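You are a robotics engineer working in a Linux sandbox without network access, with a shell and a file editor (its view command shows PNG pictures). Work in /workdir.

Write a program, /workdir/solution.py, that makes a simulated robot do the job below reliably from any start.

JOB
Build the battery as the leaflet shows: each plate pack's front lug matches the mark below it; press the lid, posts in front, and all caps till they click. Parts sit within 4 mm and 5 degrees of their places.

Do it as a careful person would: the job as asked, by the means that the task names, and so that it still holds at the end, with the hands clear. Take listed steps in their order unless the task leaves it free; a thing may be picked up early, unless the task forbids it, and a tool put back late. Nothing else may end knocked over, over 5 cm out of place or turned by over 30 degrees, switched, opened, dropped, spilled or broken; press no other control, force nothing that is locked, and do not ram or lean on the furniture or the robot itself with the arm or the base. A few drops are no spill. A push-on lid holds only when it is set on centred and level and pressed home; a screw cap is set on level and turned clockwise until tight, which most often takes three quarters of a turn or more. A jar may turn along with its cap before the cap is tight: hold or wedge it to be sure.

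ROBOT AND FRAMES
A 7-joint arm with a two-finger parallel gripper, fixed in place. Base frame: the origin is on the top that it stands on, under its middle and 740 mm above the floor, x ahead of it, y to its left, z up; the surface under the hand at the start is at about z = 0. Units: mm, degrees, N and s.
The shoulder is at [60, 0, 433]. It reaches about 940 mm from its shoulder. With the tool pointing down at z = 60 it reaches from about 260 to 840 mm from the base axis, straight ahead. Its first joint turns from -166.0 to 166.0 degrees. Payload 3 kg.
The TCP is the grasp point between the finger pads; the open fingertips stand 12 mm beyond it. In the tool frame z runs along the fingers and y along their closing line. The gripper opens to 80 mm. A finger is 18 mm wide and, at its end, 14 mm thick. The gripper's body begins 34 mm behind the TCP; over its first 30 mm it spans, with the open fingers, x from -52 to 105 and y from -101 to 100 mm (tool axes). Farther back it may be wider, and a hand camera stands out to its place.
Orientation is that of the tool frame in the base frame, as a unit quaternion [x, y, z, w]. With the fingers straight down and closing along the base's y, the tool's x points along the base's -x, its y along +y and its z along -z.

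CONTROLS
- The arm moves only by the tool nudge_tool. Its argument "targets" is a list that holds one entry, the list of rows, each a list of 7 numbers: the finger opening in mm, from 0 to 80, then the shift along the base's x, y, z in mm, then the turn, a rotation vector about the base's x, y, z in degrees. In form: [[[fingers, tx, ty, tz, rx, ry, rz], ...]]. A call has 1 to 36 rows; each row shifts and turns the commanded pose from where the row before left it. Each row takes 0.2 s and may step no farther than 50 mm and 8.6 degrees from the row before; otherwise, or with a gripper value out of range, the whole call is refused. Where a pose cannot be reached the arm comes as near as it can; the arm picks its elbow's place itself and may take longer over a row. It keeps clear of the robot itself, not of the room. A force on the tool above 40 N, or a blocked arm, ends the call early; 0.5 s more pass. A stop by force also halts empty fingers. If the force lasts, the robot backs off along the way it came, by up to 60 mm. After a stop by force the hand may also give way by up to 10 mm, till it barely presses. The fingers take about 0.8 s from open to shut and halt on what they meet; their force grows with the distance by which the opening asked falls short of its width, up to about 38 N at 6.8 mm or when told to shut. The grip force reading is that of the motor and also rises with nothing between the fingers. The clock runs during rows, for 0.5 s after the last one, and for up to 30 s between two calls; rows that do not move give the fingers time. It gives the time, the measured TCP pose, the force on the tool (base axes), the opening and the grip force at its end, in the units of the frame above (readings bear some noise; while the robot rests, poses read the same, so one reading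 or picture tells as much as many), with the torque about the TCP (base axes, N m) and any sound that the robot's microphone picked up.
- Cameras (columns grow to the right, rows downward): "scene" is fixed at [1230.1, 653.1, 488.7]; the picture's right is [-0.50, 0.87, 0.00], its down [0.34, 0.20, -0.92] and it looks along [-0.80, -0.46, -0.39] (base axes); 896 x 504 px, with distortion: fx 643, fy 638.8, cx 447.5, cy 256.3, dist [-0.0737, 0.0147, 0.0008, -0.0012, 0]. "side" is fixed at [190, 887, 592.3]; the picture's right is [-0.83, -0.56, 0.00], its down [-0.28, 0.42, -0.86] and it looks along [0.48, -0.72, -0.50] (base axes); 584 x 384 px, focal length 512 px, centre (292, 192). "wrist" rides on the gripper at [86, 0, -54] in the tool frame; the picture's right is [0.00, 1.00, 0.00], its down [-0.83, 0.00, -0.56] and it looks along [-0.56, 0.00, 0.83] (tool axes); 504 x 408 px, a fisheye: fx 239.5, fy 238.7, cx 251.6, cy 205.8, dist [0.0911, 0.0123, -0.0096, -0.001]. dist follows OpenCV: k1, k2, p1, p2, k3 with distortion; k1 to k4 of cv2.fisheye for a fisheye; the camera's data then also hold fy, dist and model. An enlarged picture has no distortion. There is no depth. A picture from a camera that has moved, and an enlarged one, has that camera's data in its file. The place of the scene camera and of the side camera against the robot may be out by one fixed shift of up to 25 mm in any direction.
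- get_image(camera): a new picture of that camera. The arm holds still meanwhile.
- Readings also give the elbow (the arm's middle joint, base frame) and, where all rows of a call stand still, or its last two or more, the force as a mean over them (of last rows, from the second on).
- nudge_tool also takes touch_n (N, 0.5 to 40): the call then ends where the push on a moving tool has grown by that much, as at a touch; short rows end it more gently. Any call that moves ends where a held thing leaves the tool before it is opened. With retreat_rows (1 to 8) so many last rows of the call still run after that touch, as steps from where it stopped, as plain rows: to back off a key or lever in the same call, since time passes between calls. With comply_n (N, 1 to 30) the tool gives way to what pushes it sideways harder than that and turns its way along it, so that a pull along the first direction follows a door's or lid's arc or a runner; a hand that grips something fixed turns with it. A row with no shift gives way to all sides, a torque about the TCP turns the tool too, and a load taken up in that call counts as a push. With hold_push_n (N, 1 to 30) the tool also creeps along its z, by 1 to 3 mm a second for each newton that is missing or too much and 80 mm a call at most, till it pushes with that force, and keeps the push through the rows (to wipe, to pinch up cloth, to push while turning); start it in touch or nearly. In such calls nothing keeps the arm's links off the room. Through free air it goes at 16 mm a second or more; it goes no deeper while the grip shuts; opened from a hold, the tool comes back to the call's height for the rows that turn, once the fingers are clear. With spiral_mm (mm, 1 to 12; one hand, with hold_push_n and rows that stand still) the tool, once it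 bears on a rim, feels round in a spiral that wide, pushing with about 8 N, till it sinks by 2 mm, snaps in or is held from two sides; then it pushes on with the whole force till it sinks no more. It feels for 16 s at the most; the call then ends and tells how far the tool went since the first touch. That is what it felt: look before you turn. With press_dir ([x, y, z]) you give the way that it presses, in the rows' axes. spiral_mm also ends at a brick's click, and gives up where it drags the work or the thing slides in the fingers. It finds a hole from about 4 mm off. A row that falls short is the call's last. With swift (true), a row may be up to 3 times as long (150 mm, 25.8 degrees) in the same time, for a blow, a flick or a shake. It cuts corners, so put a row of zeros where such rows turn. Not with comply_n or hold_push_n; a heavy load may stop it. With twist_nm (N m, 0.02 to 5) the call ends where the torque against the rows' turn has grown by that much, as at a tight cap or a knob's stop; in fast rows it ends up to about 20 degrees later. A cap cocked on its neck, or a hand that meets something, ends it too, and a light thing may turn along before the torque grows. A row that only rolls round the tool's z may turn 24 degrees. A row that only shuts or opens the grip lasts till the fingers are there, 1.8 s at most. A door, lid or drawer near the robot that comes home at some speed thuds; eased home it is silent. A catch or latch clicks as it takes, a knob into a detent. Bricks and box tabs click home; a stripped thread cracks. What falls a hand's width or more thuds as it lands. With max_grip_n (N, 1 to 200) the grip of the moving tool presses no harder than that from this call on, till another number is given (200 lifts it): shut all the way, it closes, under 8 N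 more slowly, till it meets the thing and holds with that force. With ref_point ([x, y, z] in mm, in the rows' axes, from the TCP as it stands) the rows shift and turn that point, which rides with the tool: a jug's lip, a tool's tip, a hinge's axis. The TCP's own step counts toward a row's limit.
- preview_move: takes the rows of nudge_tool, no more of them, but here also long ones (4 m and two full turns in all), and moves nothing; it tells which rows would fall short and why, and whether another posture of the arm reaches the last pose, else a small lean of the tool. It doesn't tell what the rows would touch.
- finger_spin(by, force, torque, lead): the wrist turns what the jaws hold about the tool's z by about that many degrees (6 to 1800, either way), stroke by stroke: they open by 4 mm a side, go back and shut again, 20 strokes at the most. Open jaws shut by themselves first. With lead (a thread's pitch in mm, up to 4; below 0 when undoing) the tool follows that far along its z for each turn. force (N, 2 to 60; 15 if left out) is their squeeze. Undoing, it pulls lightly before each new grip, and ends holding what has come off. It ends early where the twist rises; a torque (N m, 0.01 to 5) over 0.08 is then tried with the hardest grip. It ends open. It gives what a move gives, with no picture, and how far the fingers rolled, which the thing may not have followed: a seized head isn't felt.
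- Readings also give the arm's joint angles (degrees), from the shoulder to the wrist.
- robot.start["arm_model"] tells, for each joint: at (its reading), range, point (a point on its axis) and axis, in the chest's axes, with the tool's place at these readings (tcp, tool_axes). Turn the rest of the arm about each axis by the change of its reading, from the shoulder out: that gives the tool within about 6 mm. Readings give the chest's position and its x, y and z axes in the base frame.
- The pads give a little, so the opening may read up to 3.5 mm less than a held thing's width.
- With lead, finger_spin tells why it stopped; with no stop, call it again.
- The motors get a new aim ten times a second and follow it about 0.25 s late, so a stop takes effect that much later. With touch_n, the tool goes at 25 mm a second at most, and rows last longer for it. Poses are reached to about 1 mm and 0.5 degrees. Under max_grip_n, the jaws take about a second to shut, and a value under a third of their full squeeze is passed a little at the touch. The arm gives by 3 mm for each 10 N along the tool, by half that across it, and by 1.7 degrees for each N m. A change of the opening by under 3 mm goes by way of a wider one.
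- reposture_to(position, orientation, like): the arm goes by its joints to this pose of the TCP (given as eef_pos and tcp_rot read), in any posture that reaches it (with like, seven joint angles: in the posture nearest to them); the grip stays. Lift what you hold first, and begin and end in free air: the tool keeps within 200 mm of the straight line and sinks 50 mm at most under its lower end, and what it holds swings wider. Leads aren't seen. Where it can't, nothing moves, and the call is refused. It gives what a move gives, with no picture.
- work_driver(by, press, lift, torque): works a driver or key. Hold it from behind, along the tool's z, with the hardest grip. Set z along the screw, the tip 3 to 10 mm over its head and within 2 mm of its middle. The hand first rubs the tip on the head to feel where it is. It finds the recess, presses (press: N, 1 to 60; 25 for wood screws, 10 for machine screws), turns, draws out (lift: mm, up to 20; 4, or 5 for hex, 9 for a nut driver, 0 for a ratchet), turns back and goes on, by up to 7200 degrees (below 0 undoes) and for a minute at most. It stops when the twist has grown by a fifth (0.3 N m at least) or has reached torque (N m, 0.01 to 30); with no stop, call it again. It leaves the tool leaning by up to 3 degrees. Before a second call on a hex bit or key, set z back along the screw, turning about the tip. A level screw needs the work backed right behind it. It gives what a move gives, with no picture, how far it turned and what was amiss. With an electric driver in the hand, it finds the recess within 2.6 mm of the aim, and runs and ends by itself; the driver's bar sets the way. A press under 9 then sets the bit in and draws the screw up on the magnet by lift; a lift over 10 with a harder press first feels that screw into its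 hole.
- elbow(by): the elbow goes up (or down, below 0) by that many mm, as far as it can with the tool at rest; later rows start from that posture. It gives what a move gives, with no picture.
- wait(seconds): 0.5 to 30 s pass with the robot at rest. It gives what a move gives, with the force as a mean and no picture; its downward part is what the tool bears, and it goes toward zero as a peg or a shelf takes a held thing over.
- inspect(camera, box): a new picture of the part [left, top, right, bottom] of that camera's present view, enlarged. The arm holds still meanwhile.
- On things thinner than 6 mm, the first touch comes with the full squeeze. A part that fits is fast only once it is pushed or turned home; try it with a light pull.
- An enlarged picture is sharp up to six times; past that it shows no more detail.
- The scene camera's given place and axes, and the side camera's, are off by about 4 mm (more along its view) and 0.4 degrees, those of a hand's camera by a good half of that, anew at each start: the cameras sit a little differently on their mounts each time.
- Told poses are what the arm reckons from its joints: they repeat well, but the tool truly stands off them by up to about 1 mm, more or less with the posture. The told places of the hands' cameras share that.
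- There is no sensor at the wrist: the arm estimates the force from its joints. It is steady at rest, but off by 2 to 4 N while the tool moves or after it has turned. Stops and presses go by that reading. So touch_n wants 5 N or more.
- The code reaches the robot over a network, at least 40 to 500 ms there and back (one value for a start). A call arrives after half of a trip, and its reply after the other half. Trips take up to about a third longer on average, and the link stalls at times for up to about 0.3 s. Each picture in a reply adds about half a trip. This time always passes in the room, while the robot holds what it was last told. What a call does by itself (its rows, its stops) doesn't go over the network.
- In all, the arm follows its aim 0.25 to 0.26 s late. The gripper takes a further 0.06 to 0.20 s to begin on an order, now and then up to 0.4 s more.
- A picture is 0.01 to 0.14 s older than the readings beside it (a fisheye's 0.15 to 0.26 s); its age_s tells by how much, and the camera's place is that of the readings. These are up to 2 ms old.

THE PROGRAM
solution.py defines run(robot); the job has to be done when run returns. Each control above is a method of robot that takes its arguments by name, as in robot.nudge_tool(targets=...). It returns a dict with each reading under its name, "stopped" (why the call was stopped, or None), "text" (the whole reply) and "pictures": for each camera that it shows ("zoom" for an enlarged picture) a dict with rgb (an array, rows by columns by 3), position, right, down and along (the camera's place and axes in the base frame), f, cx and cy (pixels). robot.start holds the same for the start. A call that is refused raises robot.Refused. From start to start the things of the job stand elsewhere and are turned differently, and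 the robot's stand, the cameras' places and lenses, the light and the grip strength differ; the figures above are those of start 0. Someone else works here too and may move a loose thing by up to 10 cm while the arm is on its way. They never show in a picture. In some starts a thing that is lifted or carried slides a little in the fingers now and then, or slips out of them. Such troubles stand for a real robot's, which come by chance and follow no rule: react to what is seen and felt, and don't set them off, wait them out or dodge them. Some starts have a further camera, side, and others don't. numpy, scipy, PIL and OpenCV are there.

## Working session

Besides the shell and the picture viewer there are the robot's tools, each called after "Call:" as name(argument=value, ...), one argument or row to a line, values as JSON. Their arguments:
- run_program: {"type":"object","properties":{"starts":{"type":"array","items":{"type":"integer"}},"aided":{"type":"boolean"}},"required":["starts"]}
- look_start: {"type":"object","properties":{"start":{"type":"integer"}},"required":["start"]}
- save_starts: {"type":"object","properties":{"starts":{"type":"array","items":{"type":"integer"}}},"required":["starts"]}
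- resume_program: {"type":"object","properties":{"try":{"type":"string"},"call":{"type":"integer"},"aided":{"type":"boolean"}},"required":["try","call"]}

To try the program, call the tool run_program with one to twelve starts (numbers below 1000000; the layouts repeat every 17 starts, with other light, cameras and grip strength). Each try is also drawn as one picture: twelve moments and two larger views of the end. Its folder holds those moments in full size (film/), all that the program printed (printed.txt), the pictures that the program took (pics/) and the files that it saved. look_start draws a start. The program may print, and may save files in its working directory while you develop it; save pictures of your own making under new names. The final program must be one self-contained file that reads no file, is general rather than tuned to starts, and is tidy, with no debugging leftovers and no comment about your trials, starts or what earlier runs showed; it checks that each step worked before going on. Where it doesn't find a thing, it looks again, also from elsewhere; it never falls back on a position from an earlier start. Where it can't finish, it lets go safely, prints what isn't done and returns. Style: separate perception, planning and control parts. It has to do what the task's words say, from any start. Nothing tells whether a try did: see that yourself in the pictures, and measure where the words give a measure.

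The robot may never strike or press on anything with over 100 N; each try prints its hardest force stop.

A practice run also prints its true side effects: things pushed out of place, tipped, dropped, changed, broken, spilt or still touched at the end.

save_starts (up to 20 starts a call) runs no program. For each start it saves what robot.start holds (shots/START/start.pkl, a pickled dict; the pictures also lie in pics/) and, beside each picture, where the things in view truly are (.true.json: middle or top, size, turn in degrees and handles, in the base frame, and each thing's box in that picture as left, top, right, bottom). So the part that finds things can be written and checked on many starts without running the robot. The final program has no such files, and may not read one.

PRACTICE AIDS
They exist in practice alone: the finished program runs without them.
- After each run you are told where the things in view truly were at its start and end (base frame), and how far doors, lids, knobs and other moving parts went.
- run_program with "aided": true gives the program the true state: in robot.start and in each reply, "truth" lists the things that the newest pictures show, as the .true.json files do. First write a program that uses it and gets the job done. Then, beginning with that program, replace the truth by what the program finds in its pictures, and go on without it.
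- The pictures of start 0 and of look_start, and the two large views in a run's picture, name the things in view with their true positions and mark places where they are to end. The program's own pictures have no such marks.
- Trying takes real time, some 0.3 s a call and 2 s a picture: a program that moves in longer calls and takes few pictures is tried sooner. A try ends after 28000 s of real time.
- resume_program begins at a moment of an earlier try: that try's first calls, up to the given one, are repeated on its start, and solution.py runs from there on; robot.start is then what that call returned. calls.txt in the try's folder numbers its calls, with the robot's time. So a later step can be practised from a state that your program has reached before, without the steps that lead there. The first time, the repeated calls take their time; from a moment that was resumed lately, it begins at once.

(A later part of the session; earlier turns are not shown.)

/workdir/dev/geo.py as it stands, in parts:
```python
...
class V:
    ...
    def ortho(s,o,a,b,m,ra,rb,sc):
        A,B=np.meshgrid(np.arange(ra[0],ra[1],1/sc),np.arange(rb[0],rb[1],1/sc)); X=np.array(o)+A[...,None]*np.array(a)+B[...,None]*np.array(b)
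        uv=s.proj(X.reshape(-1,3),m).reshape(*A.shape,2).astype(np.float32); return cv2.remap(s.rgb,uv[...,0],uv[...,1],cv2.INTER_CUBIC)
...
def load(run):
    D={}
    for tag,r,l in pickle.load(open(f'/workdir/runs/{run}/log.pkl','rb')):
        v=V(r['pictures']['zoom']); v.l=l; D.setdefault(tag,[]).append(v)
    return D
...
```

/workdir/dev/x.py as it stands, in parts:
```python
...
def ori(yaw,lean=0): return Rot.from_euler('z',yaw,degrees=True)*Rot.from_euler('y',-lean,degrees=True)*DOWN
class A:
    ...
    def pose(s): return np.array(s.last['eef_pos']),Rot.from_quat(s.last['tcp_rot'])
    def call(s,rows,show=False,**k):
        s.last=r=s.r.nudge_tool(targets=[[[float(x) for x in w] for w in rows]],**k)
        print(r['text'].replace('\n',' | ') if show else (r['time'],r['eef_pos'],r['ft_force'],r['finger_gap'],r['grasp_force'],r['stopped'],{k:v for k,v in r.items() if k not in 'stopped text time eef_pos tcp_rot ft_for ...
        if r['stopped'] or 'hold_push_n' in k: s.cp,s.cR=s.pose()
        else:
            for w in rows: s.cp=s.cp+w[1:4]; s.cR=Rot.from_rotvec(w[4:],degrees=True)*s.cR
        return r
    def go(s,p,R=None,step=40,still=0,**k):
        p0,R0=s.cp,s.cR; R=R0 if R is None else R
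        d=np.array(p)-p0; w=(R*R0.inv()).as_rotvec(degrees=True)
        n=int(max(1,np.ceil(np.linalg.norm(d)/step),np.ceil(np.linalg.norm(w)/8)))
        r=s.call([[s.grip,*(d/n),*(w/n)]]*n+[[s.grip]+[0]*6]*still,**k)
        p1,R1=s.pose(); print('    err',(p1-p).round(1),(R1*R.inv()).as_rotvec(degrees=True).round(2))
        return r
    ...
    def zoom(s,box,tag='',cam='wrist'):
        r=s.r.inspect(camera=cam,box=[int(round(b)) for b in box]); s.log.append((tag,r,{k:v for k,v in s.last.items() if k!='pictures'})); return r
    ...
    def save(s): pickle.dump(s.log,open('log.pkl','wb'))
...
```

View /workdir/dev/m1.png

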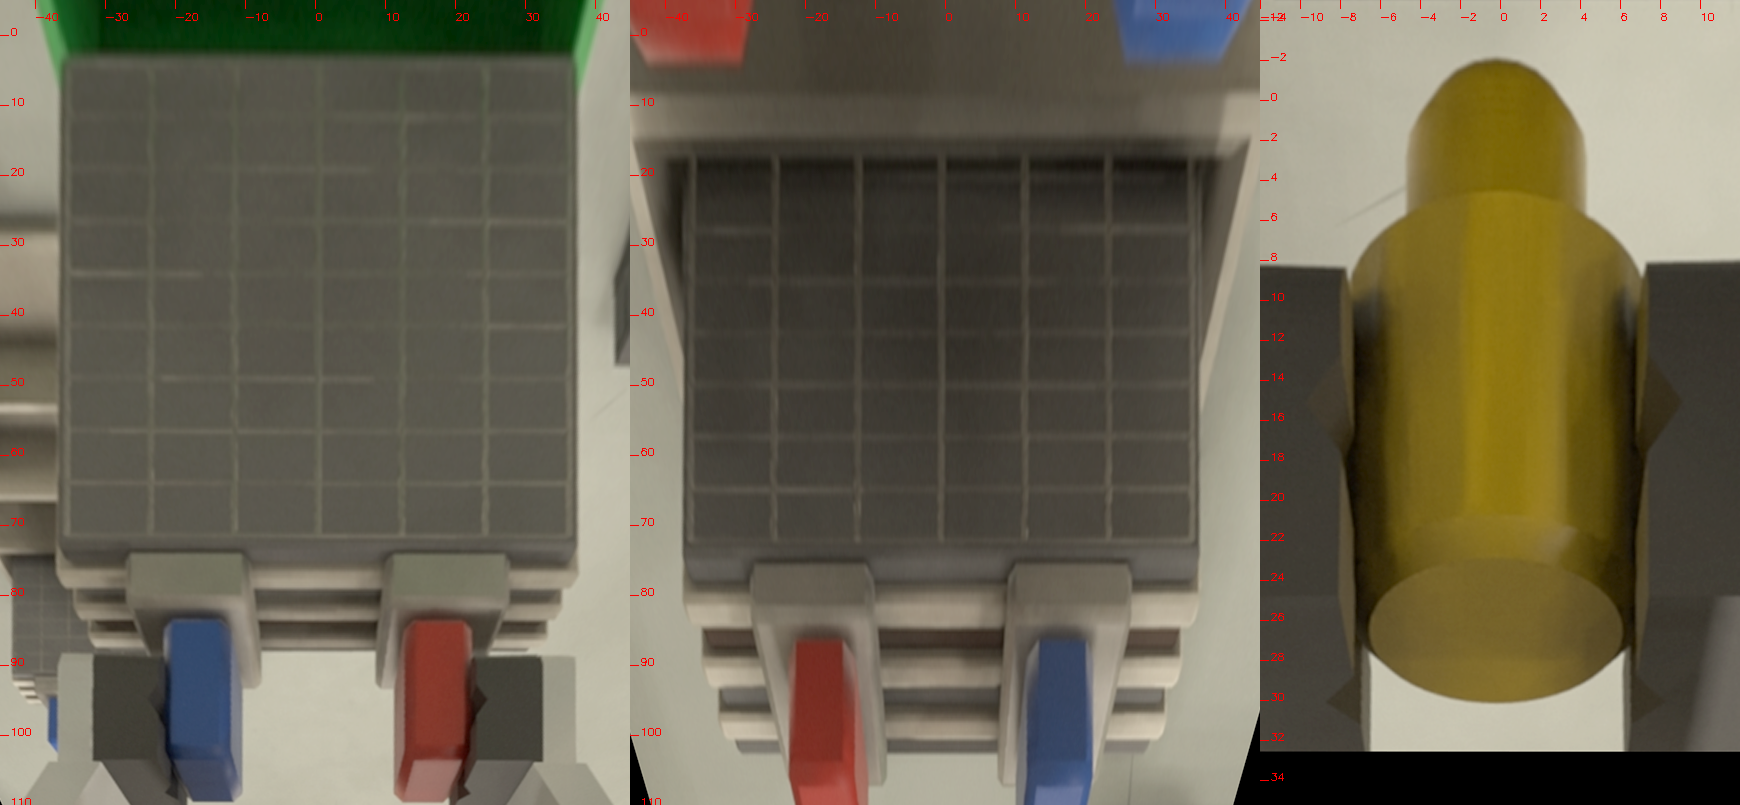

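```bash
cd /workdir; cat > solution.py <<'E'
import sys; sys.path.insert(0,'/workdir/dev')
from x import *
def run(robot):
    a=A(robot)
    sc=robot.start['pictures']['scene']; c=sc['position']
    p=np.array([620,300,330.]); az=np.degrees(np.arctan2(*(p-c)[1::-1]))
    for yaw in (az+270,az+180):
        a.go(p,ori(yaw),still=1); a.zoom([300,0,620,230],'hand','scene')
    for yaw in (az+270,az+180):
        a.go(p-[0,0,130],ori(yaw),still=1); a.zoom([200,0,720,320],'hand','scene')
    a.go([330,100,300],ori(20)); a.log.append(('w',robot.get_image(camera='wrist'),{}))
    a.go([130,-300,330],ori(-70)); a.log.append(('w',robot.get_image(camera='wrist'),{}))
    a.go([350,0,330],ori(0));a.go([400,300,250],ori(0))
    for tgt,yaw in (([200,0,30],0),([260,0,30],0),([300,0,30],0),([260,0,30],180),([260,0,30],90),([200,150,30],0),([150,150,30],90),([120,205,33],0),([120,205,33],90),([120,205,33],180)):
        print(tgt,yaw,robot.preview_move(targets=[[[80,0,0,0,0,0,yaw],[80,*map(float,(np.array(tgt)-a.cp)*[1,1,0]),0,0,0],[80,0,0,float(tgt[2]-a.cp[2]),0,0,0]]])['text'])
    rng=np.random.default_rng(0)
    for i in range(5):
        g=np.array([560,205,200])+rng.uniform(-60,60,3); R=ori(0); print('--')
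        a.go(g,R)
        for k in range(3):
            p1,R1=a.pose()
            if i<3: a.call([[80,*(g-p1),*(R*R1.inv()).as_rotvec(degrees=True)]])
            else: a.call([[80,0,0,0,0,0,0]]*2)
            p1,R1=a.pose(); print('    err',(p1-g).round(1),(R1*R.inv()).as_rotvec(degrees=True).round(2),'aim',(a.cp-g).round(1))
        for k in range(3):
            a.call([[80,0,0,-2,0,0,0]]*2,touch_n=8); g=g-[0,0,4]
            p1,R1=a.pose(); print('    err down',(p1-g).round(1),(R1*R.inv()).as_rotvec(degrees=True).round(2))
    a.save(); print(' '*3000)
E
```

```text
(no output)
```

Call:
run_program(
  starts=[0],
  aided=true,
)

```text
start 0: the program ran to its end; ended at 67 s after 59 calls; force stops 0; side effects: pressed on wally- with the arm or base; picture: runs/005_start0/film.png
truly, at the start (base frame, mm): plate pack middle [835.0, 105.0, 57.0], turned 180.0 degrees; plate pack middle [785.0, 105.0, 57.0], turned 180.0 degrees; plate pack middle [735.0, 105.0, 57.0], turned 180.0 degrees; plate pack middle [385.0, 105.0, 57.0], turned 0.0 degrees; plate pack middle [335.0, 105.0, 57.0], turned 0.0 degrees; plate pack middle [285.0, 105.0, 57.0], turned 0.0 degrees; battery lid middle [665.0, 380.0, 22.0], turned 87.0 degrees; vent cap middle [335.0, 260.0, 21.0], turned 180.0 degrees; vent cap middle [295.0, 260.0, 21.0], turned 180.0 degrees; vent cap middle [255.0, 260.0, 21.0], turned 180.0 degrees; vent cap middle [335.0, 220.0, 21.0], turned 180.0 degrees; vent cap middle [295.0, 220.0, 21.0], turned 180.0 degrees; vent cap middle [255.0, 220.0, 21.0], turned 180.0 degrees; plus post cap middle [493.0, 359.0, 10.0], turned 172.0 degrees; battery case middle [560.0, 205.0, 52.0], turned 180.0 degrees; leaflet middle [471.0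, -106.0, 133.0], turned 167.0 degrees
truly, at the end (base frame, mm): plate pack middle [835.0, 105.0, 57.0], turned 180.0 degrees; plate pack middle [785.0, 105.0, 57.0], turned 180.0 degrees; plate pack middle [735.0, 105.0, 57.0], turned 180.0 degrees; plate pack middle [385.0, 105.0, 57.0], turned 0.0 degrees; plate pack middle [335.0, 105.0, 57.0], turned 0.0 degrees; plate pack middle [285.0, 105.0, 57.0], turned 0.0 degrees; battery lid middle [665.0, 380.0, 22.0], turned 87.0 degrees; vent cap middle [335.0, 260.0, 21.0], turned 180.0 degrees; vent cap middle [295.0, 260.0, 21.0], turned 180.0 degrees; vent cap middle [255.0, 260.0, 21.0], turned 180.0 degrees; vent cap middle [335.0, 220.0, 21.0], turned 180.0 degrees; vent cap middle [295.0, 220.0, 21.0], turned 180.0 degrees; vent cap middle [255.0, 220.0, 21.0], turned 180.0 degrees; plus post cap middle [493.0, 359.0, 10.0], turned 172.0 degrees; battery case middle [560.0, 205.0, 52.0], turned 180.0 degrees; leaflet middle [471.0, -106.0, 133.0], turned 167.0 degrees
```

```bash
cd /workdir; R=$(ls -d runs/*|tail -1); grep -v '^ *$' $R/printed.txt | grep -v '^(' | tail -n +9 | cut -c1-260; cd dev; cat > geo4.py <<E
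from geo import *
L=pickle.load(open('../$R/log.pkl','rb')); ims=[]
def grid(im,ra,rb,sc,st=20):
    for a in range(-300,400,st):
        cv2.line(im,(int((a-ra)*sc),0),(int((a-ra)*sc),2000),(255,0,0) if a%100==0 else (120,120,255)); cv2.putText(im,str(a),(int((a-ra)*sc),20),0,.35,(255,255,0))
        cv2.line(im,(0,int((a-rb)*sc)),(2000,int((a-rb)*sc)),(255,0,0) if a%100==0 else (120,120,255)); cv2.putText(im,str(a),(10,int((a-rb)*sc)),0,.35,(255,255,0))
    return im
for i in (2,3):
    v=V(L[i][1]['pictures']['zoom']); l=L[i][2]; R=Rot.from_quat(l['tcp_rot']).as_matrix()
    ims.append(grid(v.ortho(l['eef_pos'],R[:,i%2],R[:,2],np.zeros(6),(-140,140),(-240,30),2.5),-140,-240,2.5))
w=np.vstack([cv2.resize(L[i][1]['pictures']['wrist']['rgb'],(417,338)) for i in (4,5)])[:675]
cv2.imwrite('m1.png',np.hstack(ims+[w])[...,::-1])
E
python3 geo4.py
```

```text
[200, 0, 30] 0 would fall short: row 2, 3 (row 2: the arm would meet the robot's body; short by 173.0 mm and 0.0 degrees; no clear posture reaches the last pose from here)
[260, 0, 30] 0 would fall short: row 2, 3 (row 2: the arm would meet the robot's body; short by 123.0 mm and 0.0 degrees; another posture of the arm reaches the last pose)
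[300, 0, 30] 0 would fall short: row 2, 3 (row 2: the arm would meet the robot's body; short by 79.0 mm and 0.0 degrees; another posture of the arm reaches the last pose)
[260, 0, 30] 180 would fall short: row 2, 3 (row 2: the arm would meet the robot's body; short by 120.0 mm and 0.0 degrees; another posture of the arm reaches the last pose)
[260, 0, 30] 90 would fall short: row 2, 3 (row 2: the arm would meet the robot's body; short by 121.0 mm and 0.0 degrees; another posture of the arm reaches the last pose)
[200, 150, 30] 0 would fall short: row 2, 3 (row 2: the arm would meet the robot's body; short by 72.0 mm and 0.0 degrees; no clear posture reaches the last pose from here; it does with the tool turned by [0.0, 30.0, 0.0] degrees about the base axes)
[150, 150, 30] 90 would fall short: row 2, 3 (row 2: the arm would meet the robot's body; short by 108.0 mm and 0.0 degrees; no clear posture reaches the last pose from here)
[120, 205, 33] 0 would fall short: row 2, 3 (row 2: the arm would meet the robot's body; short by 91.0 mm and 0.0 degrees; no clear posture reaches the last pose from here)
[120, 205, 33] 90 would fall short: row 2, 3 (row 2: the arm would meet the robot's body; short by 89.0 mm and 0.0 degrees; no clear posture reaches the last pose from here)
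[120, 205, 33] 180 would fall short: row 2, 3 (row 2: the arm would meet the robot's body; short by 88.0 mm and 0.0 degrees; no clear posture reaches the last pose from here)
--
    err [0.2 2.4 1.5] [ 0.46 -0.23  0.  ]
    err [-0.3 -0.8  0.6] [-0.23  0.    0.  ] aim [-0.2 -2.4 -1.5]
    err [ 0.5 -0.1 -0.2] [-0.23  0.    0.  ] aim [ 0.2 -1.7 -2.1]
    err [-0.4 -0.5 -0.2] [0.34 0.34 0.11] aim [-0.3 -1.6 -1.8]
    err down [-0.1  0.  -0. ] [0.34 0.34 0.11]
    err down [-0.  -0.3 -1. ] [0.23 0.34 0.11]
    err down [-0.  -0.5 -0.7] [0.34 0.34 0.  ]
--
    err [0.  1.7 1. ] [0.34 0.11 0.  ]
    err [ 0.4 -0.7 -0.1] [ 0.   -0.23  0.  ] aim [-0.  -1.7 -1. ]
    err [-0.1  0.1 -0. ] [ 0.   -0.23  0.  ] aim [-0.4 -1.  -0.8]
    err [-0.1  0.1 -0. ] [ 0.   -0.23  0.  ] aim [-0.4 -1.1 -0.8]
    err down [-0.2  0.   0.1] [ 0.   -0.23 -0.11]
    err down [0.  0.2 0.3] [ 0.   -0.23  0.  ]
    err down [0.  0.1 0.9] [ 0.   -0.23  0.  ]
--
    err [0.4 0.8 0.9] [0.34 0.34 0.11]
    err [0.2 0.5 1.2] [ 0.23 -0.57  0.  ] aim [-0.4 -0.8 -0.9]
    err [ 0.1 -0.2 -0.8] [-0.23  0.11  0.11] aim [-0.6 -1.2 -2. ]
    err [ 0.2 -0.2 -0.6] [-0.23  0.11  0.11] aim [-0.7 -1.  -1.2]
    err down [-0.1 -0.  -0.5] [-0.23  0.11  0.11]
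    err down [ 0.2 -0.   0.3] [-0.23  0.11  0.  ]
    err down [ 0.  -0.   0.5] [-0.23  0.11  0.11]
--
    err [0.3 1.2 0.4] [0.34 0.11 0.11]
    err [0.1 1.1 0.7] [0.46 0.   0.11] aim [0. 0. 0.]
    err [0.1 1.1 0.7] [0.46 0.   0.11] aim [0. 0. 0.]
    err [0.1 1.1 0.7] [0.46 0.   0.11] aim [0. 0. 0.]
    err down [0.4 1.2 1.6] [0.46 0.   0.11]
    err down [0.5 1.6 1. ] [ 0.46 -0.11  0.11]
    err down [0.4 1.6 1.5] [ 0.46 -0.11  0.11]
--
    err [0.  0.8 1.1] [0.46 0.   0.11]
    err [0. 1. 1.] [0.46 0.   0.11] aim [-0.  0.  0.]
    err [0. 1. 1.] [0.46 0.   0.11] aim [-0.  0.  0.]
    err [0. 1. 1.] [0.46 0.   0.11] aim [-0.  0.  0.]
    err down [-0.1  1.1  1.3] [ 0.46 -0.11  0.11]
    err down [0.6 0.5 1.1] [0.46 0.   0.11]
    err down [0.8 0.6 1.1] [0.46 0.   0.11]
```

View /workdir/dev/m1.png

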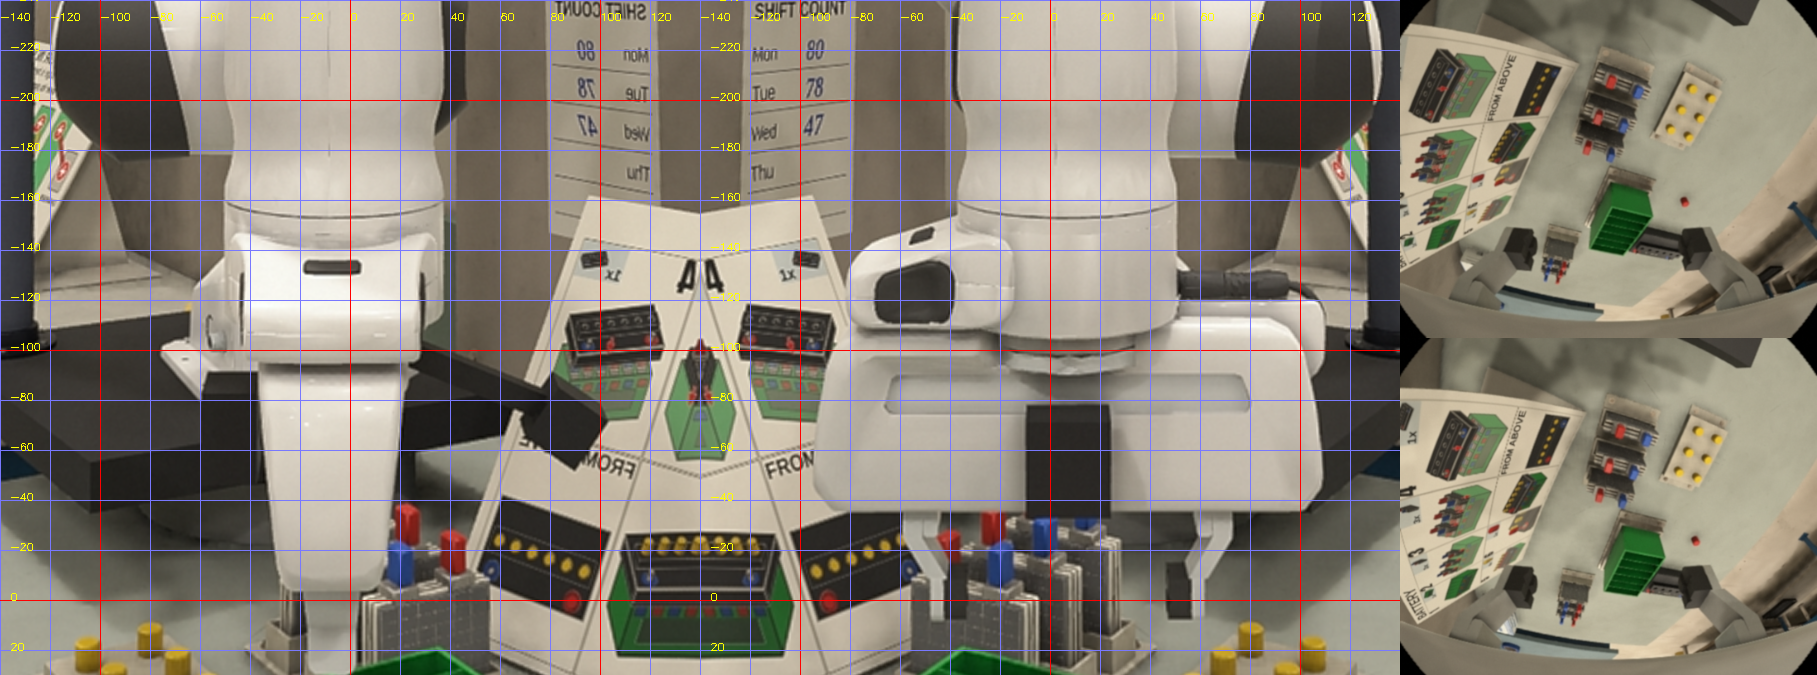

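```bash
cd /workdir; R=$(ls -d runs/*|tail -1); head -16 $R/printed.txt | cut -c1-420; head -20 $R/calls.txt | cut -c1-200; python3 -c "
import pickle
for t,r,l in pickle.load(open('$R/log.pkl','rb')): print(t,l.get('joint angles'),l.get('elbow'))"
```

```text
(4.0, [620.3, 298.9, 330.5], [-3.6, -0.1, -1.4], 80.0, 0.2, None, {})
    err [ 0.3 -1.1  0.5] [ 0.11  0.2  -0.22]
(7.5, [619.9, 299.8, 330.8], [-0.8, 1.1, -1.1], 80.0, 0.0, None, {})
    err [-0.1 -0.2  0.8] [-0.08 -0.14  0.07]
(11.0, [620.7, 299.8, 201.5], [-4.0, -0.5, -3.3], 80.0, 0.2, None, {})
    err [ 0.7 -0.2  1.5] [-0.1   0.06  0.09]
(14.5, [620.3, 299.5, 201.2], [-1.5, 0.2, 0.6], 80.0, 0.0, None, {})
    err [ 0.3 -0.5  1.2] [ 0.    0.   -0.15]
(17.6, [330.2, 99.4, 300.5], [-0.4, -0.8, -1.7], 80.0, 0.1, None, {})
    err [ 0.2 -0.6  0.5] [-0.09 -0.13  0.04]
(22.3, [321.0, 83.8, 301.3], [-4.1, -0.7, -3.2], 80.0, 0.0, 'stopped in row 1: the arm was blocked (forearm on something outside); the commanded pose is now the measured one', {'the forearm leant on something, up to 161 N': '', 'hardest press of base, trunk or arm so far': '160 N', 'stops so far': 1, 'stopped in row 1': 'the arm was blocked (forearm on something outside); the commanded pose is now the measured one'})
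    err [191.  383.8 -28.7] [-0.45  0.47 86.68]
(23.8, [350.3, -0.1, 331.1], [-0.9, -0.4, -0.7], 80.0, 0.0, None, {'hardest press of base, trunk or arm so far': '160 N', 'stops so far': 1})
    err [ 0.3 -0.1  1.1] [ 0.69 -0.11 -0.11]
(26.8, [400.3, 299.7, 251.8], [-1.2, 0.1, 0.5], 80.0, 0.1, None, {'hardest press of base, trunk or arm so far': '160 N', 'stops so far': 1})
    err [ 0.3 -0.3  1.8] [ 0.57 -0.23  0.  ]
1 4.0 s nudge_tool
2 4.2 s inspect
3 7.5 s nudge_tool
4 7.7 s inspect
5 11.0 s nudge_tool
6 11.2 s inspect
7 14.5 s nudge_tool
8 14.7 s inspect
9 17.6 s nudge_tool
10 17.7 s get_image
11 22.3 s nudge_tool
12 22.4 s get_image
13 23.8 s nudge_tool
14 26.8 s nudge_tool
15 26.9 s preview_move
16 27.1 s preview_move
17 27.2 s preview_move
18 27.4 s preview_move
19 27.5 s preview_move
20 27.7 s preview_move
hand [22.9, 20.9, 5.6, 105.6, -2.2, 53.7, -90.3] [230.9, 80.9, 698.9]
hand [35.0, 20.8, -7.5, 105.8, 3.2, 53.5, -4.0] [221.0, 100.0, 699.1]
hand [22.0, 33.1, 6.4, 107.7, -5.6, 39.5, -88.4] [280.0, 98.8, 652.9]
hand [36.8, 33.2, -9.1, 107.9, 7.8, 39.4, -6.7] [261.0, 134.1, 653.1]
w None None
w None None
```

View /workdir/runs/005_start0/film.png

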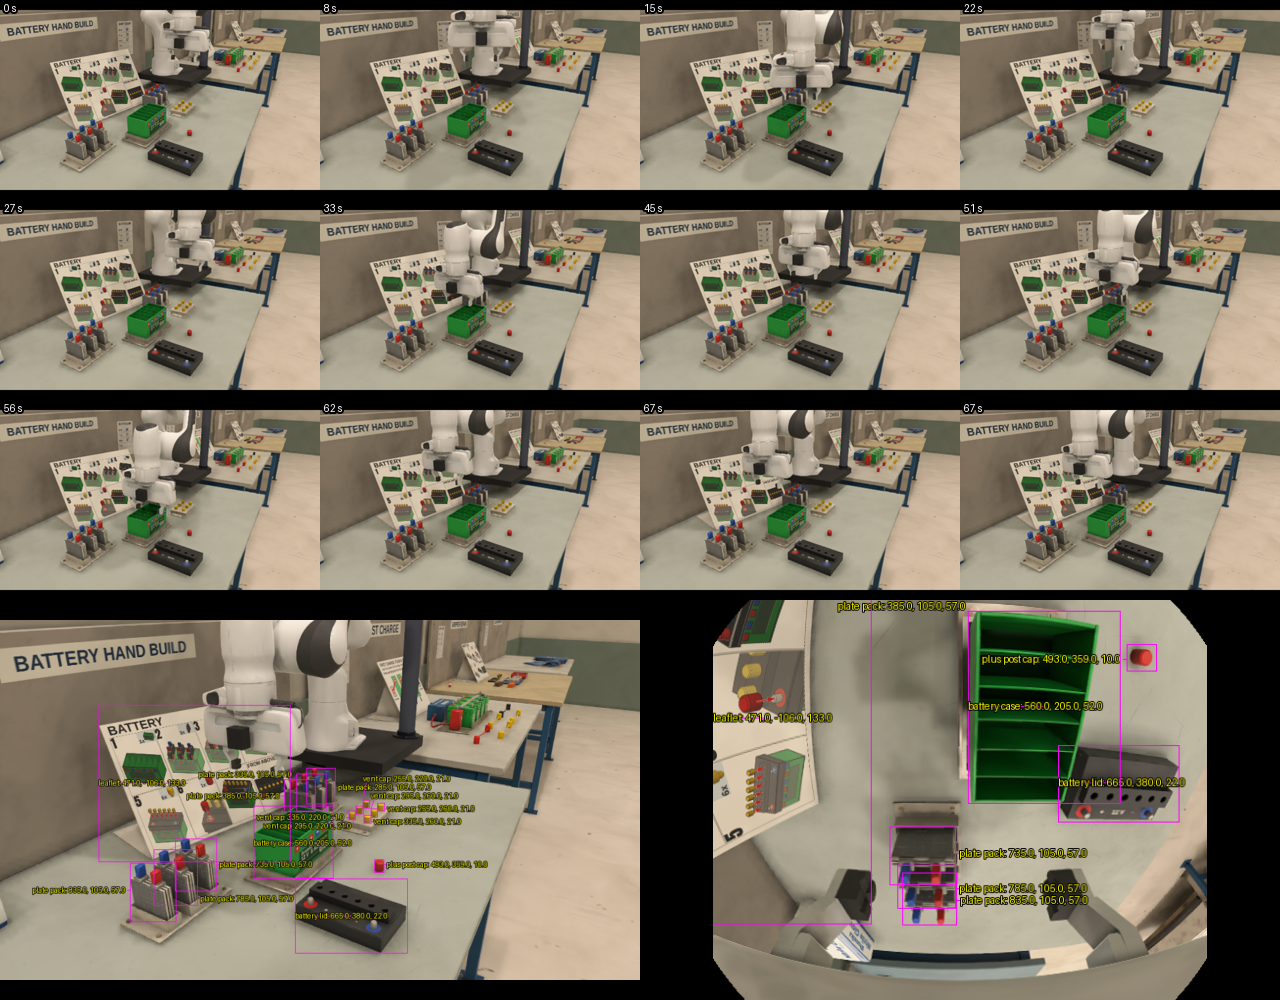

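```bash
cd /workdir; cat > solution.py <<'E'
import sys; sys.path.insert(0,'/workdir/dev')
from x import *
import io,contextlib
S=np.array([60,0,0.])
def run(robot):
    a=A(robot); T=robot.start['truth']
    def go(p,R,tag,**k):
        with contextlib.redirect_stdout(io.StringIO()): t0=a.last['time']; r=a.go(p,R,**k)
        print('  ',tag,round(r['time']-t0,1),'err',round(np.linalg.norm(np.array(r['eef_pos'])-p),1),[int(j) for j in r['joint angles']],[int(j) for j in r['elbow']],r['stopped'] or '',[k for k in r if 'short' in k or 'leant' in k] or '')
    cy=[t for t in T if t['name']=='vent cap'][0]['yaw']
    go([*a.cp[:2],max(330,a.cp[2])],None,'up'); yaw=0; first=True
    for name,z,up,g in (('plate pack',104,35,62),('vent cap',33,30,28)):
        t=min([t for t in T if t['name']==name],key=lambda t:np.linalg.norm(np.array(t['centre'][:2])-S[:2]))
        p=np.array([*t['centre'][:2],z]); d=(p-S)*[1,1,0]; r=np.linalg.norm(d); d/=r; az=np.degrees(np.arctan2(d[1],d[0])); a.grip=g
        for y in ((cy,cy+180) if z>50 else (az,az+60,az+120,az+180,az-60,az-110)):
            psi=(y-az+135)%360-135; y=az+psi
            print(name,p,'r',round(r),'psi',round(psi))
            out=S+d*340+[0,0,190]
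            go(out+[0,0,140*first],ori((yaw+y)/2),'mid'); first=False; go(out,ori(y),'out'); yaw=y
            txt=robot.preview_move(targets=[[[g,*map(float,p+[0,0,up]-out),0,0,0],[g,0,0,-up,0,0,0]]])['text']; print('  ',txt)
            if 'every' in txt:
                go(p+[0,0,up],None,'hov',step=25); go(p,None,'dwn',step=8,touch_n=10); go(p+[0,0,up],None,'hov',step=15); go(out,None,'out',step=25)
    print(' '*3000)
E
```

```text
(no output)
```

Call:
run_program(
  starts=[10,7],
  aided=true,
)

```text
start 10: the program ran to its end; ended at 43 s after 33 calls; force stops 2, the hardest at 40 N; side effects: none; picture: runs/006_start10/film.png
truly, at the start (base frame, mm): plate pack middle [5.0, -785.0, 57.0], turned 90.0 degrees; plate pack middle [5.0, -735.0, 57.0], turned 90.0 degrees; plate pack middle [5.0, -685.0, 57.0], turned 90.0 degrees; plate pack middle [5.0, -335.0, 57.0], turned -90.0 degrees; plate pack middle [5.0, -285.0, 57.0], turned -90.0 degrees; plate pack middle [5.0, -235.0, 57.0], turned -90.0 degrees; battery lid middle [153.0, -803.0, 22.0], turned 11.0 degrees; vent cap middle [160.0, -285.0, 21.0], turned 90.0 degrees; vent cap middle [160.0, -245.0, 21.0], turned 90.0 degrees; vent cap middle [160.0, -205.0, 21.0], turned 90.0 degrees; vent cap middle [120.0, -285.0, 21.0], turned 90.0 degrees; vent cap middle [120.0, -245.0, 21.0], turned 90.0 degrees; vent cap middle [120.0, -205.0, 21.0], turned 90.0 degrees; plus post cap middle [241.0, -529.0, 10.0], turned 86.0 degrees; battery case middle [105.0, -510.0, 52.0], turned 90.0 degrees
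truly, at the end (base frame, mm): plate pack middle [5.0, -785.0, 57.0], turned 90.0 degrees; plate pack middle [5.0, -735.0, 57.0], turned 90.0 degrees; plate pack middle [5.0, -685.0, 57.0], turned 90.0 degrees; plate pack middle [5.0, -335.0, 57.0], turned -90.0 degrees; plate pack middle [5.0, -285.0, 57.0], turned -90.0 degrees; plate pack middle [4.0, -234.0, 57.0], turned -89.0 degrees; battery lid middle [153.0, -803.0, 22.0], turned 11.0 degrees; vent cap middle [160.0, -285.0, 21.0], turned 90.0 degrees; vent cap middle [160.0, -245.0, 21.0], turned 90.0 degrees; vent cap middle [160.0, -205.0, 21.0], turned 90.0 degrees; vent cap middle [120.0, -285.0, 21.0], turned 90.0 degrees; vent cap middle [120.0, -245.0, 21.0], turned 90.0 degrees; vent cap middle [120.0, -205.0, 21.0], turned 90.0 degrees; plus post cap middle [241.0, -529.0, 10.0], turned 86.0 degrees; battery case middle [105.0, -510.0, 52.0], turned 90.0 degrees

start 7: the program ran to its end; ended at 85 s after 49 calls; force stops 0; side effects: none; picture: runs/006_start7/film.png
truly, at the start (base frame, mm): plate pack middle [630.0, -481.0, 57.0], turned 135.0 degrees; plate pack middle [594.0, -445.0, 57.0], turned 135.0 degrees; plate pack middle [559.0, -410.0, 57.0], turned 135.0 degrees; plate pack middle [311.0, -163.0, 57.0], turned -45.0 degrees; plate pack middle [276.0, -127.0, 57.0], turned -45.0 degrees; plate pack middle [240.0, -92.0, 57.0], turned -45.0 degrees; battery lid middle [837.0, -302.0, 22.0], turned -59.0 degrees; vent cap middle [385.0, -18.0, 21.0], turned 135.0 degrees; vent cap middle [357.0, 11.0, 21.0], turned 135.0 degrees; vent cap middle [329.0, 39.0, 21.0], turned 135.0 degrees; vent cap middle [357.0, -46.0, 21.0], turned 135.0 degrees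; vent cap middle [329.0, -18.0, 21.0], turned 135.0 degrees; vent cap middle [301.0, 11.0, 21.0], turned 135.0 degrees; plus post cap middle [523.0, -110.0, 10.0], turned 145.0 degrees; battery case middle [506.0, -215.0, 52.0], turned 135.0 degrees; leaflet middle [384.0, -487.0, 133.0], turned 133.0 degrees
truly, at the end (base frame, mm): plate pack middle [630.0, -481.0, 57.0], turned 135.0 degrees; plate pack middle [594.0, -445.0, 57.0], turned 135.0 degrees; plate pack middle [559.0, -410.0, 57.0], turned 135.0 degrees; plate pack middle [311.0, -163.0, 57.0], turned -45.0 degrees; plate pack middle [276.0, -127.0, 57.0], turned -45.0 degrees; plate pack middle [240.0, -92.0, 57.0], turned -45.0 degrees; battery lid middle [837.0, -302.0, 22.0], turned -59.0 degrees; vent cap middle [385.0, -18.0, 21.0], turned 135.0 degrees; vent cap middle [357.0, 11.0, 21.0], turned 135.0 degrees; vent cap middle [329.0, 39.0, 21.0], turned 135.0 degrees; vent cap middle [357.0, -46.0, 21.0], turned 135.0 degrees; vent cap middle [329.0, -18.0, 21.0], turned 135.0 degrees; vent cap middle [301.0, 11.0, 21.0], turned 135.0 degrees; plus post cap middle [523.0, -110.0, 10.0], turned 145.0 degrees; battery case middle [506.0, -215.0, 52.0], turned 135.0 degrees
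```

```bash
cd /workdir; for R in $(ls -d runs/*|tail -2); do echo $R; grep -v '^ *$' $R/printed.txt | grep -v 'mid\|every' | cut -c1-230; done
```

```text
runs/006_start10
   up 0.8 err 0.5 [-54, -17, 0, 154, 0, 43, -54] [49, 14, 759]  
plate pack [   5. -235.  104.] r 241 psi 193
   out 1.8 err 0.6 [-39, -1, -64, 166, -4, 14, -190] [32, -74, 750]  
   would fall short: row 1, 2 (row 1: joint 4, 7 at its end (1 is at the shoulder); short by 51.0 mm and 0.0 degrees; another posture of the arm reaches the last pose)
plate pack [   5. -235.  104.] r 241 psi 13
   out 2.9 err 0.7 [-49, 0, -54, 166, -3, 14, -11] [37, -76, 750]  
   hov 1.9 err 0.7 [-61, 10, -19, 169, 87, 3, -78] [99, -131, 728]  
   dwn 2.0 err 0.3 [-59, 22, -20, 161, 111, 8, -100] [131, -181, 695]  
   hov 1.1 err 0.8 [-61, 10, -19, 170, 87, 3, -77] [100, -131, 730]  
   out 1.6 err 0.6 [-35, -1, -70, 166, -6, 14, -8] [31, -74, 750]  
vent cap [ 120. -205.   33.] r 214 psi 0
   out 0.9 err 0.6 [-22, -1, -52, 166, -4, 14, 2] [76, -76, 750]  
   would fall short: row 2 (row 2: the arm would meet the robot's body; short by 22.0 mm and 0.0 degrees; no clear posture reaches the last pose from here; it does with the tool turned by [14.0, 4.0, 0.0] degrees about the base ax
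vent cap [ 120. -205.   33.] r 214 psi 60
   out 1.3 err 1.1 [-20, -1, -54, 166, -4, 14, -56] [74, -77, 750]  
   would fall short: row 1, 2 (row 1: the arm would meet the robot's body; short by 10.0 mm and 0.0 degrees; no clear posture reaches the last pose from here; it does with the tool turned by [26.0, 16.0, 0.0] degrees about the bas
vent cap [ 120. -205.   33.] r 214 psi 120
   out 1.4 err 0.7 [-17, -1, -57, 166, -4, 14, -117] [76, -78, 749]  
   would fall short: row 2 (row 2: the arm would meet the robot's body; short by 31.0 mm and 0.0 degrees; no clear posture reaches the last pose from here; it does with the tool turned by [10.0, 11.0, 0.0] degrees about the base a
vent cap [ 120. -205.   33.] r 214 psi 180
   out 1.3 err 0.8 [-15, -1, -60, 166, -4, 14, -177] [73, -78, 750]  
   hov 2.7 err 8.0 [-94, 36, 24, 173, 29, -31, -205] [76, -250, 642] stopped in row 8: the force on the tool passed its limit at 40 N (the readings are from after the stop); the commanded pose is now the measured one 
   dwn 0.9 err 36.0 [-93, 36, 24, 173, 28, -31, -205] [77, -249, 641] stopped in row 2: the force on the tool changed by as much as was asked; the commanded pose now lies on the row's line, as far along as the tool got 
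   hov 0.7 err 2.7 [-90, 37, 22, 173, 28, -32, -203] [89, -254, 636]  
   out 0.6 err 176.8 [-90, 37, 22, 173, 28, -33, -203] [90, -255, 635] stopped in row 1: the force on the tool passed its limit at 40 N (the readings are from after the stop); the commanded pose is now the measured one 
vent cap [ 120. -205.   33.] r 214 psi -60
   out 3.5 err 0.7 [-20, 0, -54, 166, -3, 13, 62] [79, -77, 750]  
   would fall short: row 2 (row 2: the arm would meet the robot's body; short by 31.0 mm and 0.0 degrees; no clear posture reaches the last pose from here; it does with the tool turned by [10.0, 11.0, 0.0] degrees about the base a
vent cap [ 120. -205.   33.] r 214 psi -110
   out 1.4 err 0.7 [-22, 0, -51, 166, -2, 13, 112] [79, -77, 750]  
   would fall short: row 1, 2 (row 1: the arm would meet the robot's body; short by 10.0 mm and 0.0 degrees; no clear posture reaches the last pose from here; it does with the tool turned by [30.0, -2.0, 0.0] degrees about the bas
runs/006_start7
   up 1.1 err 0.6 [-38, -16, 0, 152, 0, 43, -39] [51, 4, 759]  
plate pack [240. -92. 104.] r 202 psi 162
   out 2.6 err 0.8 [-8, 0, -19, 166, -1, 13, -160] [129, -37, 749]  
   would fall short: row 1, 2 (row 1: joint 4, 7 at its end (1 is at the shoulder); short by 53.0 mm and 0.0 degrees; another posture of the arm reaches the last pose)
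plate pack [240. -92. 104.] r 202 psi -18
   out 3.3 err 0.7 [-11, 0, -16, 166, 0, 13, 18] [130, -37, 750]  
   would fall short: row 2 (row 2: the arm would meet the robot's body; short by 22.0 mm and 0.0 degrees; no clear posture reaches the last pose from here; it does with the tool turned by [-11.0, 11.0, 0.0] degrees about the base 
vent cap [301.  11.  33.] r 241 psi 0
   out 1.4 err 0.8 [3, 0, -1, 166, 0, 13, 0] [140, 4, 749]  
   hov 2.5 err 0.9 [2, 33, 0, 172, 0, -25, 0] [302, 10, 652]  
   dwn 2.1 err 0.6 [2, 41, 0, 168, 0, -29, 0] [331, 11, 613]  
   hov 1.2 err 0.4 [2, 33, 0, 172, 0, -25, 0] [301, 10, 651]  
   out 2.2 err 0.9 [4, 0, -1, 166, 0, 13, 0] [139, 3, 749]  
vent cap [301.  11.  33.] r 241 psi 60
   out 1.6 err 0.8 [5, 0, -2, 166, 0, 13, -60] [139, 3, 749]  
   hov 2.5 err 0.1 [0, 33, 2, 172, 2, -25, -62] [302, 7, 652]  
   dwn 1.4 err 24.6 [1, 34, 2, 171, 3, -25, -62] [306, 8, 646] stopped in row 2: the force on the tool changed by as much as was asked; the commanded pose now lies on the row's line, as far along as the tool got 
   hov 1.0 err 0.6 [0, 33, 2, 172, 2, -25, -62] [302, 7, 652]  
   out 2.3 err 0.6 [5, 0, -2, 166, 0, 14, -60] [139, 3, 750]  
vent cap [301.  11.  33.] r 241 psi 120
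   out 1.6 err 0.5 [5, 0, -3, 166, 0, 14, -120] [140, 3, 750]  
   hov 2.5 err 0.3 [-3, 33, 8, 171, 10, -25, -128] [301, -3, 652]  
   dwn 2.1 err 0.8 [-3, 41, 6, 167, 9, -29, -128] [332, -5, 614]  
   hov 1.2 err 0.3 [-3, 33, 7, 171, 9, -25, -127] [302, -2, 651]  
   out 2.2 err 1.2 [14, 0, -12, 166, 0, 14, -119] [139, 2, 750]  
vent cap [301.  11.  33.] r 241 psi 180
   out 1.6 err 0.2 [14, 0, -12, 166, 0, 14, -180] [140, 3, 749]  
   hov 2.5 err 0.3 [-4, 33, 9, 171, 11, -25, -190] [301, -6, 651]  
   dwn 2.1 err 0.4 [-3, 41, 7, 167, 10, -29, -189] [331, -7, 614]  
   hov 1.2 err 0.5 [-3, 33, 8, 171, 10, -25, -188] [302, -3, 651]  
   out 2.2 err 1.0 [14, 0, -12, 166, 0, 14, -179] [139, 3, 750]  
vent cap [301.  11.  33.] r 241 psi -60
   out 4.0 err 0.6 [9, 0, -7, 166, 0, 14, 60] [139, 2, 750]  
   hov 2.5 err 0.6 [-2, 33, 6, 172, 8, -25, 52] [301, 0, 652]  
   dwn 2.0 err 0.4 [-2, 41, 5, 167, 7, -29, 52] [332, -1, 613]  
   hov 1.2 err 0.5 [-2, 33, 6, 171, 8, -25, 52] [302, 0, 651]  
   out 2.2 err 1.0 [15, 0, -12, 166, 0, 14, 60] [139, 2, 750]  
vent cap [301.  11.  33.] r 241 psi -110
   out 1.5 err 0.2 [13, 0, -11, 166, -1, 14, 111] [139, 2, 750]  
   hov 2.6 err 0.6 [-5, 33, 11, 171, 16, -24, 96] [302, -8, 652]  
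   dwn 2.0 err 0.4 [-5, 42, 10, 167, 15, -29, 96] [332, -13, 613]  
   hov 1.3 err 0.4 [-6, 33, 12, 171, 16, -25, 96] [303, -8, 651]  
   out 2.2 err 0.6 [28, 0, -26, 166, -2, 14, 111] [139, 2, 750]  
```

```bash
cd /workdir; cat > solution.py <<'E'
import sys; sys.path.insert(0,'/workdir/dev')
from x import *
import io,contextlib
S=np.array([60,0,0.])
def run(robot):
    a=A(robot); T=robot.start['truth']
    def go(p,R,**k):
        with contextlib.redirect_stdout(io.StringIO()): r=a.go(p,R,**k)
    cy=[t for t in T if t['name']=='vent cap'][0]['yaw']
    go([*a.cp[:2],max(330,a.cp[2])],None); yaw=0; first=True
    for name,z,up,g in (('plate pack',104,35,62),('vent cap',33,20,28)):
        t=min([t for t in T if t['name']==name],key=lambda t:np.linalg.norm(np.array(t['centre'][:2])-S[:2]))
        p=np.array([*t['centre'][:2],z]); d=(p-S)*[1,1,0]; r=np.linalg.norm(d); d/=r; az=np.degrees(np.arctan2(d[1],d[0])); a.grip=g
        out=S+d*360+[0,0,200]
        if first: go(out+[0,0,130],ori(az)); first=False
        go(out,ori(az))
        print(name,p,'r',round(r))
        leans=(-30,-25,-20,-15,-10,-5,0,5,10,15,20,25,30) if z>50 else (-20,-14,-7,0,7,14,20)
        for y in ((cy,cy+180) if z>50 else az+np.arange(-120,211,30)):
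            psi=(y-az+135)%360-135; y=az+psi; o=[]
            for lean in leans:
                w=(ori(y,lean)*ori(y).inv()).as_rotvec(degrees=True)
                txt=robot.preview_move(targets=[[[g,0,0,0,0,0,float(psi)],[g,*map(float,p+[0,0,up]-out),*map(float,w)],[g,0,0,-up,0,0,0]]])['text']
                o.append(f'{lean}:'+('OK' if 'every' in txt else ('B' if 'body' in txt else 'J'+txt.split('joint ')[1].split(' at')[0].replace(', ','') if 'joint' in txt else '?')+('*' if 'another' in txt else '')))
            print('  psi',round(psi),' '.join(o))
    print(' '*3000)
E
```

```text
(no output)
```

Call:
run_program(
  starts=[10,7],
  aided=true,
)

```text
start 10: the program ran to its end; ended at 13 s after 114 calls; force stops 0; side effects: none; picture: runs/007_start10/film.png
truly, at the start (base frame, mm): plate pack middle [5.0, -785.0, 57.0], turned 90.0 degrees; plate pack middle [5.0, -735.0, 57.0], turned 90.0 degrees; plate pack middle [5.0, -685.0, 57.0], turned 90.0 degrees; plate pack middle [5.0, -335.0, 57.0], turned -90.0 degrees; plate pack middle [5.0, -285.0, 57.0], turned -90.0 degrees; plate pack middle [5.0, -235.0, 57.0], turned -90.0 degrees; battery lid middle [153.0, -803.0, 22.0], turned 11.0 degrees; vent cap middle [160.0, -285.0, 21.0], turned 90.0 degrees; vent cap middle [160.0, -245.0, 21.0], turned 90.0 degrees; vent cap middle [160.0, -205.0, 21.0], turned 90.0 degrees; vent cap middle [120.0, -285.0, 21.0], turned 90.0 degrees; vent cap middle [120.0, -245.0, 21.0], turned 90.0 degrees; vent cap middle [120.0, -205.0, 21.0], turned 90.0 degrees; plus post cap middle [241.0, -529.0, 10.0], turned 86.0 degrees; battery case middle [105.0, -510.0, 52.0], turned 90.0 degrees
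truly, at the end (base frame, mm): plate pack middle [5.0, -785.0, 57.0], turned 90.0 degrees; plate pack middle [5.0, -735.0, 57.0], turned 90.0 degrees; plate pack middle [5.0, -685.0, 57.0], turned 90.0 degrees; plate pack middle [5.0, -335.0, 57.0], turned -90.0 degrees; plate pack middle [5.0, -285.0, 57.0], turned -90.0 degrees; plate pack middle [5.0, -235.0, 57.0], turned -90.0 degrees; battery lid middle [153.0, -803.0, 22.0], turned 11.0 degrees; vent cap middle [160.0, -285.0, 21.0], turned 90.0 degrees; vent cap middle [160.0, -245.0, 21.0], turned 90.0 degrees; vent cap middle [160.0, -205.0, 21.0], turned 90.0 degrees; vent cap middle [120.0, -285.0, 21.0], turned 90.0 degrees; vent cap middle [120.0, -245.0, 21.0], turned 90.0 degrees; vent cap middle [120.0, -205.0, 21.0], turned 90.0 degrees; plus post cap middle [241.0, -529.0, 10.0], turned 86.0 degrees; battery case middle [105.0, -510.0, 52.0], turned 90.0 degrees

start 7: the program ran to its end; ended at 39 s after 114 calls; force stops 0; side effects: none; picture: runs/007_start7/film.png
truly, at the start (base frame, mm): plate pack middle [630.0, -481.0, 57.0], turned 135.0 degrees; plate pack middle [594.0, -445.0, 57.0], turned 135.0 degrees; plate pack middle [559.0, -410.0, 57.0], turned 135.0 degrees; plate pack middle [311.0, -163.0, 57.0], turned -45.0 degrees; plate pack middle [276.0, -127.0, 57.0], turned -45.0 degrees; plate pack middle [240.0, -92.0, 57.0], turned -45.0 degrees; battery lid middle [837.0, -302.0, 22.0], turned -59.0 degrees; vent cap middle [385.0, -18.0, 21.0], turned 135.0 degrees; vent cap middle [357.0, 11.0, 21.0], turned 135.0 degrees; vent cap middle [329.0, 39.0, 21.0], turned 135.0 degrees; vent cap middle [357.0, -46.0, 21.0], turned 135.0 degrees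; vent cap middle [329.0, -18.0, 21.0], turned 135.0 degrees; vent cap middle [301.0, 11.0, 21.0], turned 135.0 degrees; plus post cap middle [523.0, -110.0, 10.0], turned 145.0 degrees; battery case middle [506.0, -215.0, 52.0], turned 135.0 degrees; leaflet middle [384.0, -487.0, 133.0], turned 133.0 degrees
truly, at the end (base frame, mm): plate pack middle [630.0, -481.0, 57.0], turned 135.0 degrees; plate pack middle [594.0, -445.0, 57.0], turned 135.0 degrees; plate pack middle [559.0, -410.0, 57.0], turned 135.0 degrees; plate pack middle [311.0, -163.0, 57.0], turned -45.0 degrees; plate pack middle [276.0, -127.0, 57.0], turned -45.0 degrees; plate pack middle [240.0, -92.0, 57.0], turned -45.0 degrees; battery lid middle [837.0, -302.0, 22.0], turned -59.0 degrees; vent cap middle [385.0, -18.0, 21.0], turned 135.0 degrees; vent cap middle [357.0, 11.0, 21.0], turned 135.0 degrees; vent cap middle [329.0, 39.0, 21.0], turned 135.0 degrees; vent cap middle [357.0, -46.0, 21.0], turned 135.0 degrees; vent cap middle [329.0, -18.0, 21.0], turned 135.0 degrees; vent cap middle [301.0, 11.0, 21.0], turned 135.0 degrees; plus post cap middle [523.0, -110.0, 10.0], turned 145.0 degrees; battery case middle [506.0, -215.0, 52.0], turned 135.0 degrees
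```

```bash
cd /workdir; for R in $(ls -d runs/*|tail -2); do echo $R; grep -v '^ *$' $R/printed.txt | cut -c1-230; done
```

```text
runs/007_start10
plate pack [   5. -235.  104.] r 241
  psi 193 -30:J47* -25:J7* -20:J47* -15:J47* -10:J47* -5:J47* 0:J4* 5:J4* 10:J4* 15:OK 20:OK 25:OK 30:OK
  psi 13 -30:OK -25:OK -20:OK -15:OK -10:OK -5:OK 0:OK 5:OK 10:OK 15:OK 20:OK 25:J14 30:J46
vent cap [ 120. -205.   33.] r 214
  psi -120 -20:J46 -14:J46 -7:B 0:B 7:B 14:B 20:B
  psi -90 -20:B -14:B -7:B 0:B 7:B 14:B 20:B
  psi -60 -20:OK -14:OK -7:B 0:B 7:B 14:J46 20:J46
  psi -30 -20:OK -14:OK -7:B 0:J46 7:B 14:B 20:J17
  psi 0 -20:OK -14:OK -7:B 0:J46 7:B 14:B 20:B
  psi 30 -20:OK -14:OK -7:OK 0:J46 7:B 14:B 20:B
  psi 60 -20:B -14:B -7:B 0:B 7:B 14:J46 20:B
  psi 90 -20:B -14:B -7:B 0:B 7:B 14:B 20:B
  psi 120 -20:B -14:B -7:B 0:B 7:B 14:OK 20:OK
  psi 150 -20:B -14:OK -7:OK 0:OK 7:OK 14:OK 20:OK
  psi 180 -20:B -14:OK -7:OK 0:OK 7:OK 14:OK 20:OK
  psi 210 -20:B -14:B -7:OK 0:OK 7:OK 14:OK 20:OK
runs/007_start7
plate pack [240. -92. 104.] r 202
  psi 162 -30:J4 -25:J4* -20:OK -15:OK -10:J147* -5:J47* 0:J47* 5:J47* 10:J47* 15:J147* 20:OK 25:OK 30:OK
  psi -18 -30:OK -25:OK -20:OK -15:OK -10:OK -5:J4* 0:B 5:B 10:B 15:B 20:B 25:B 30:B
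vent cap [301.  11.  33.] r 241
  psi -120 -20:OK -14:OK -7:OK 0:OK 7:OK 14:OK 20:OK
  psi -90 -20:OK -14:OK -7:OK 0:OK 7:OK 14:OK 20:OK
  psi -60 -20:OK -14:OK -7:OK 0:OK 7:OK 14:OK 20:OK
  psi -30 -20:OK -14:OK -7:OK 0:OK 7:OK 14:OK 20:OK
  psi 0 -20:OK -14:OK -7:OK 0:OK 7:OK 14:OK 20:OK
  psi 30 -20:OK -14:OK -7:OK 0:OK 7:OK 14:OK 20:OK
  psi 60 -20:OK -14:OK -7:OK 0:OK 7:OK 14:OK 20:OK
  psi 90 -20:OK -14:OK -7:OK 0:OK 7:OK 14:OK 20:OK
  psi 120 -20:OK -14:OK -7:OK 0:OK 7:OK 14:OK 20:OK
  psi 150 -20:OK -14:OK -7:OK 0:OK 7:OK 14:OK 20:OK
  psi 180 -20:OK -14:OK -7:OK 0:OK 7:OK 14:OK 20:OK
  psi 210 -20:OK -14:OK -7:OK 0:OK 7:OK 14:OK 20:OK
```

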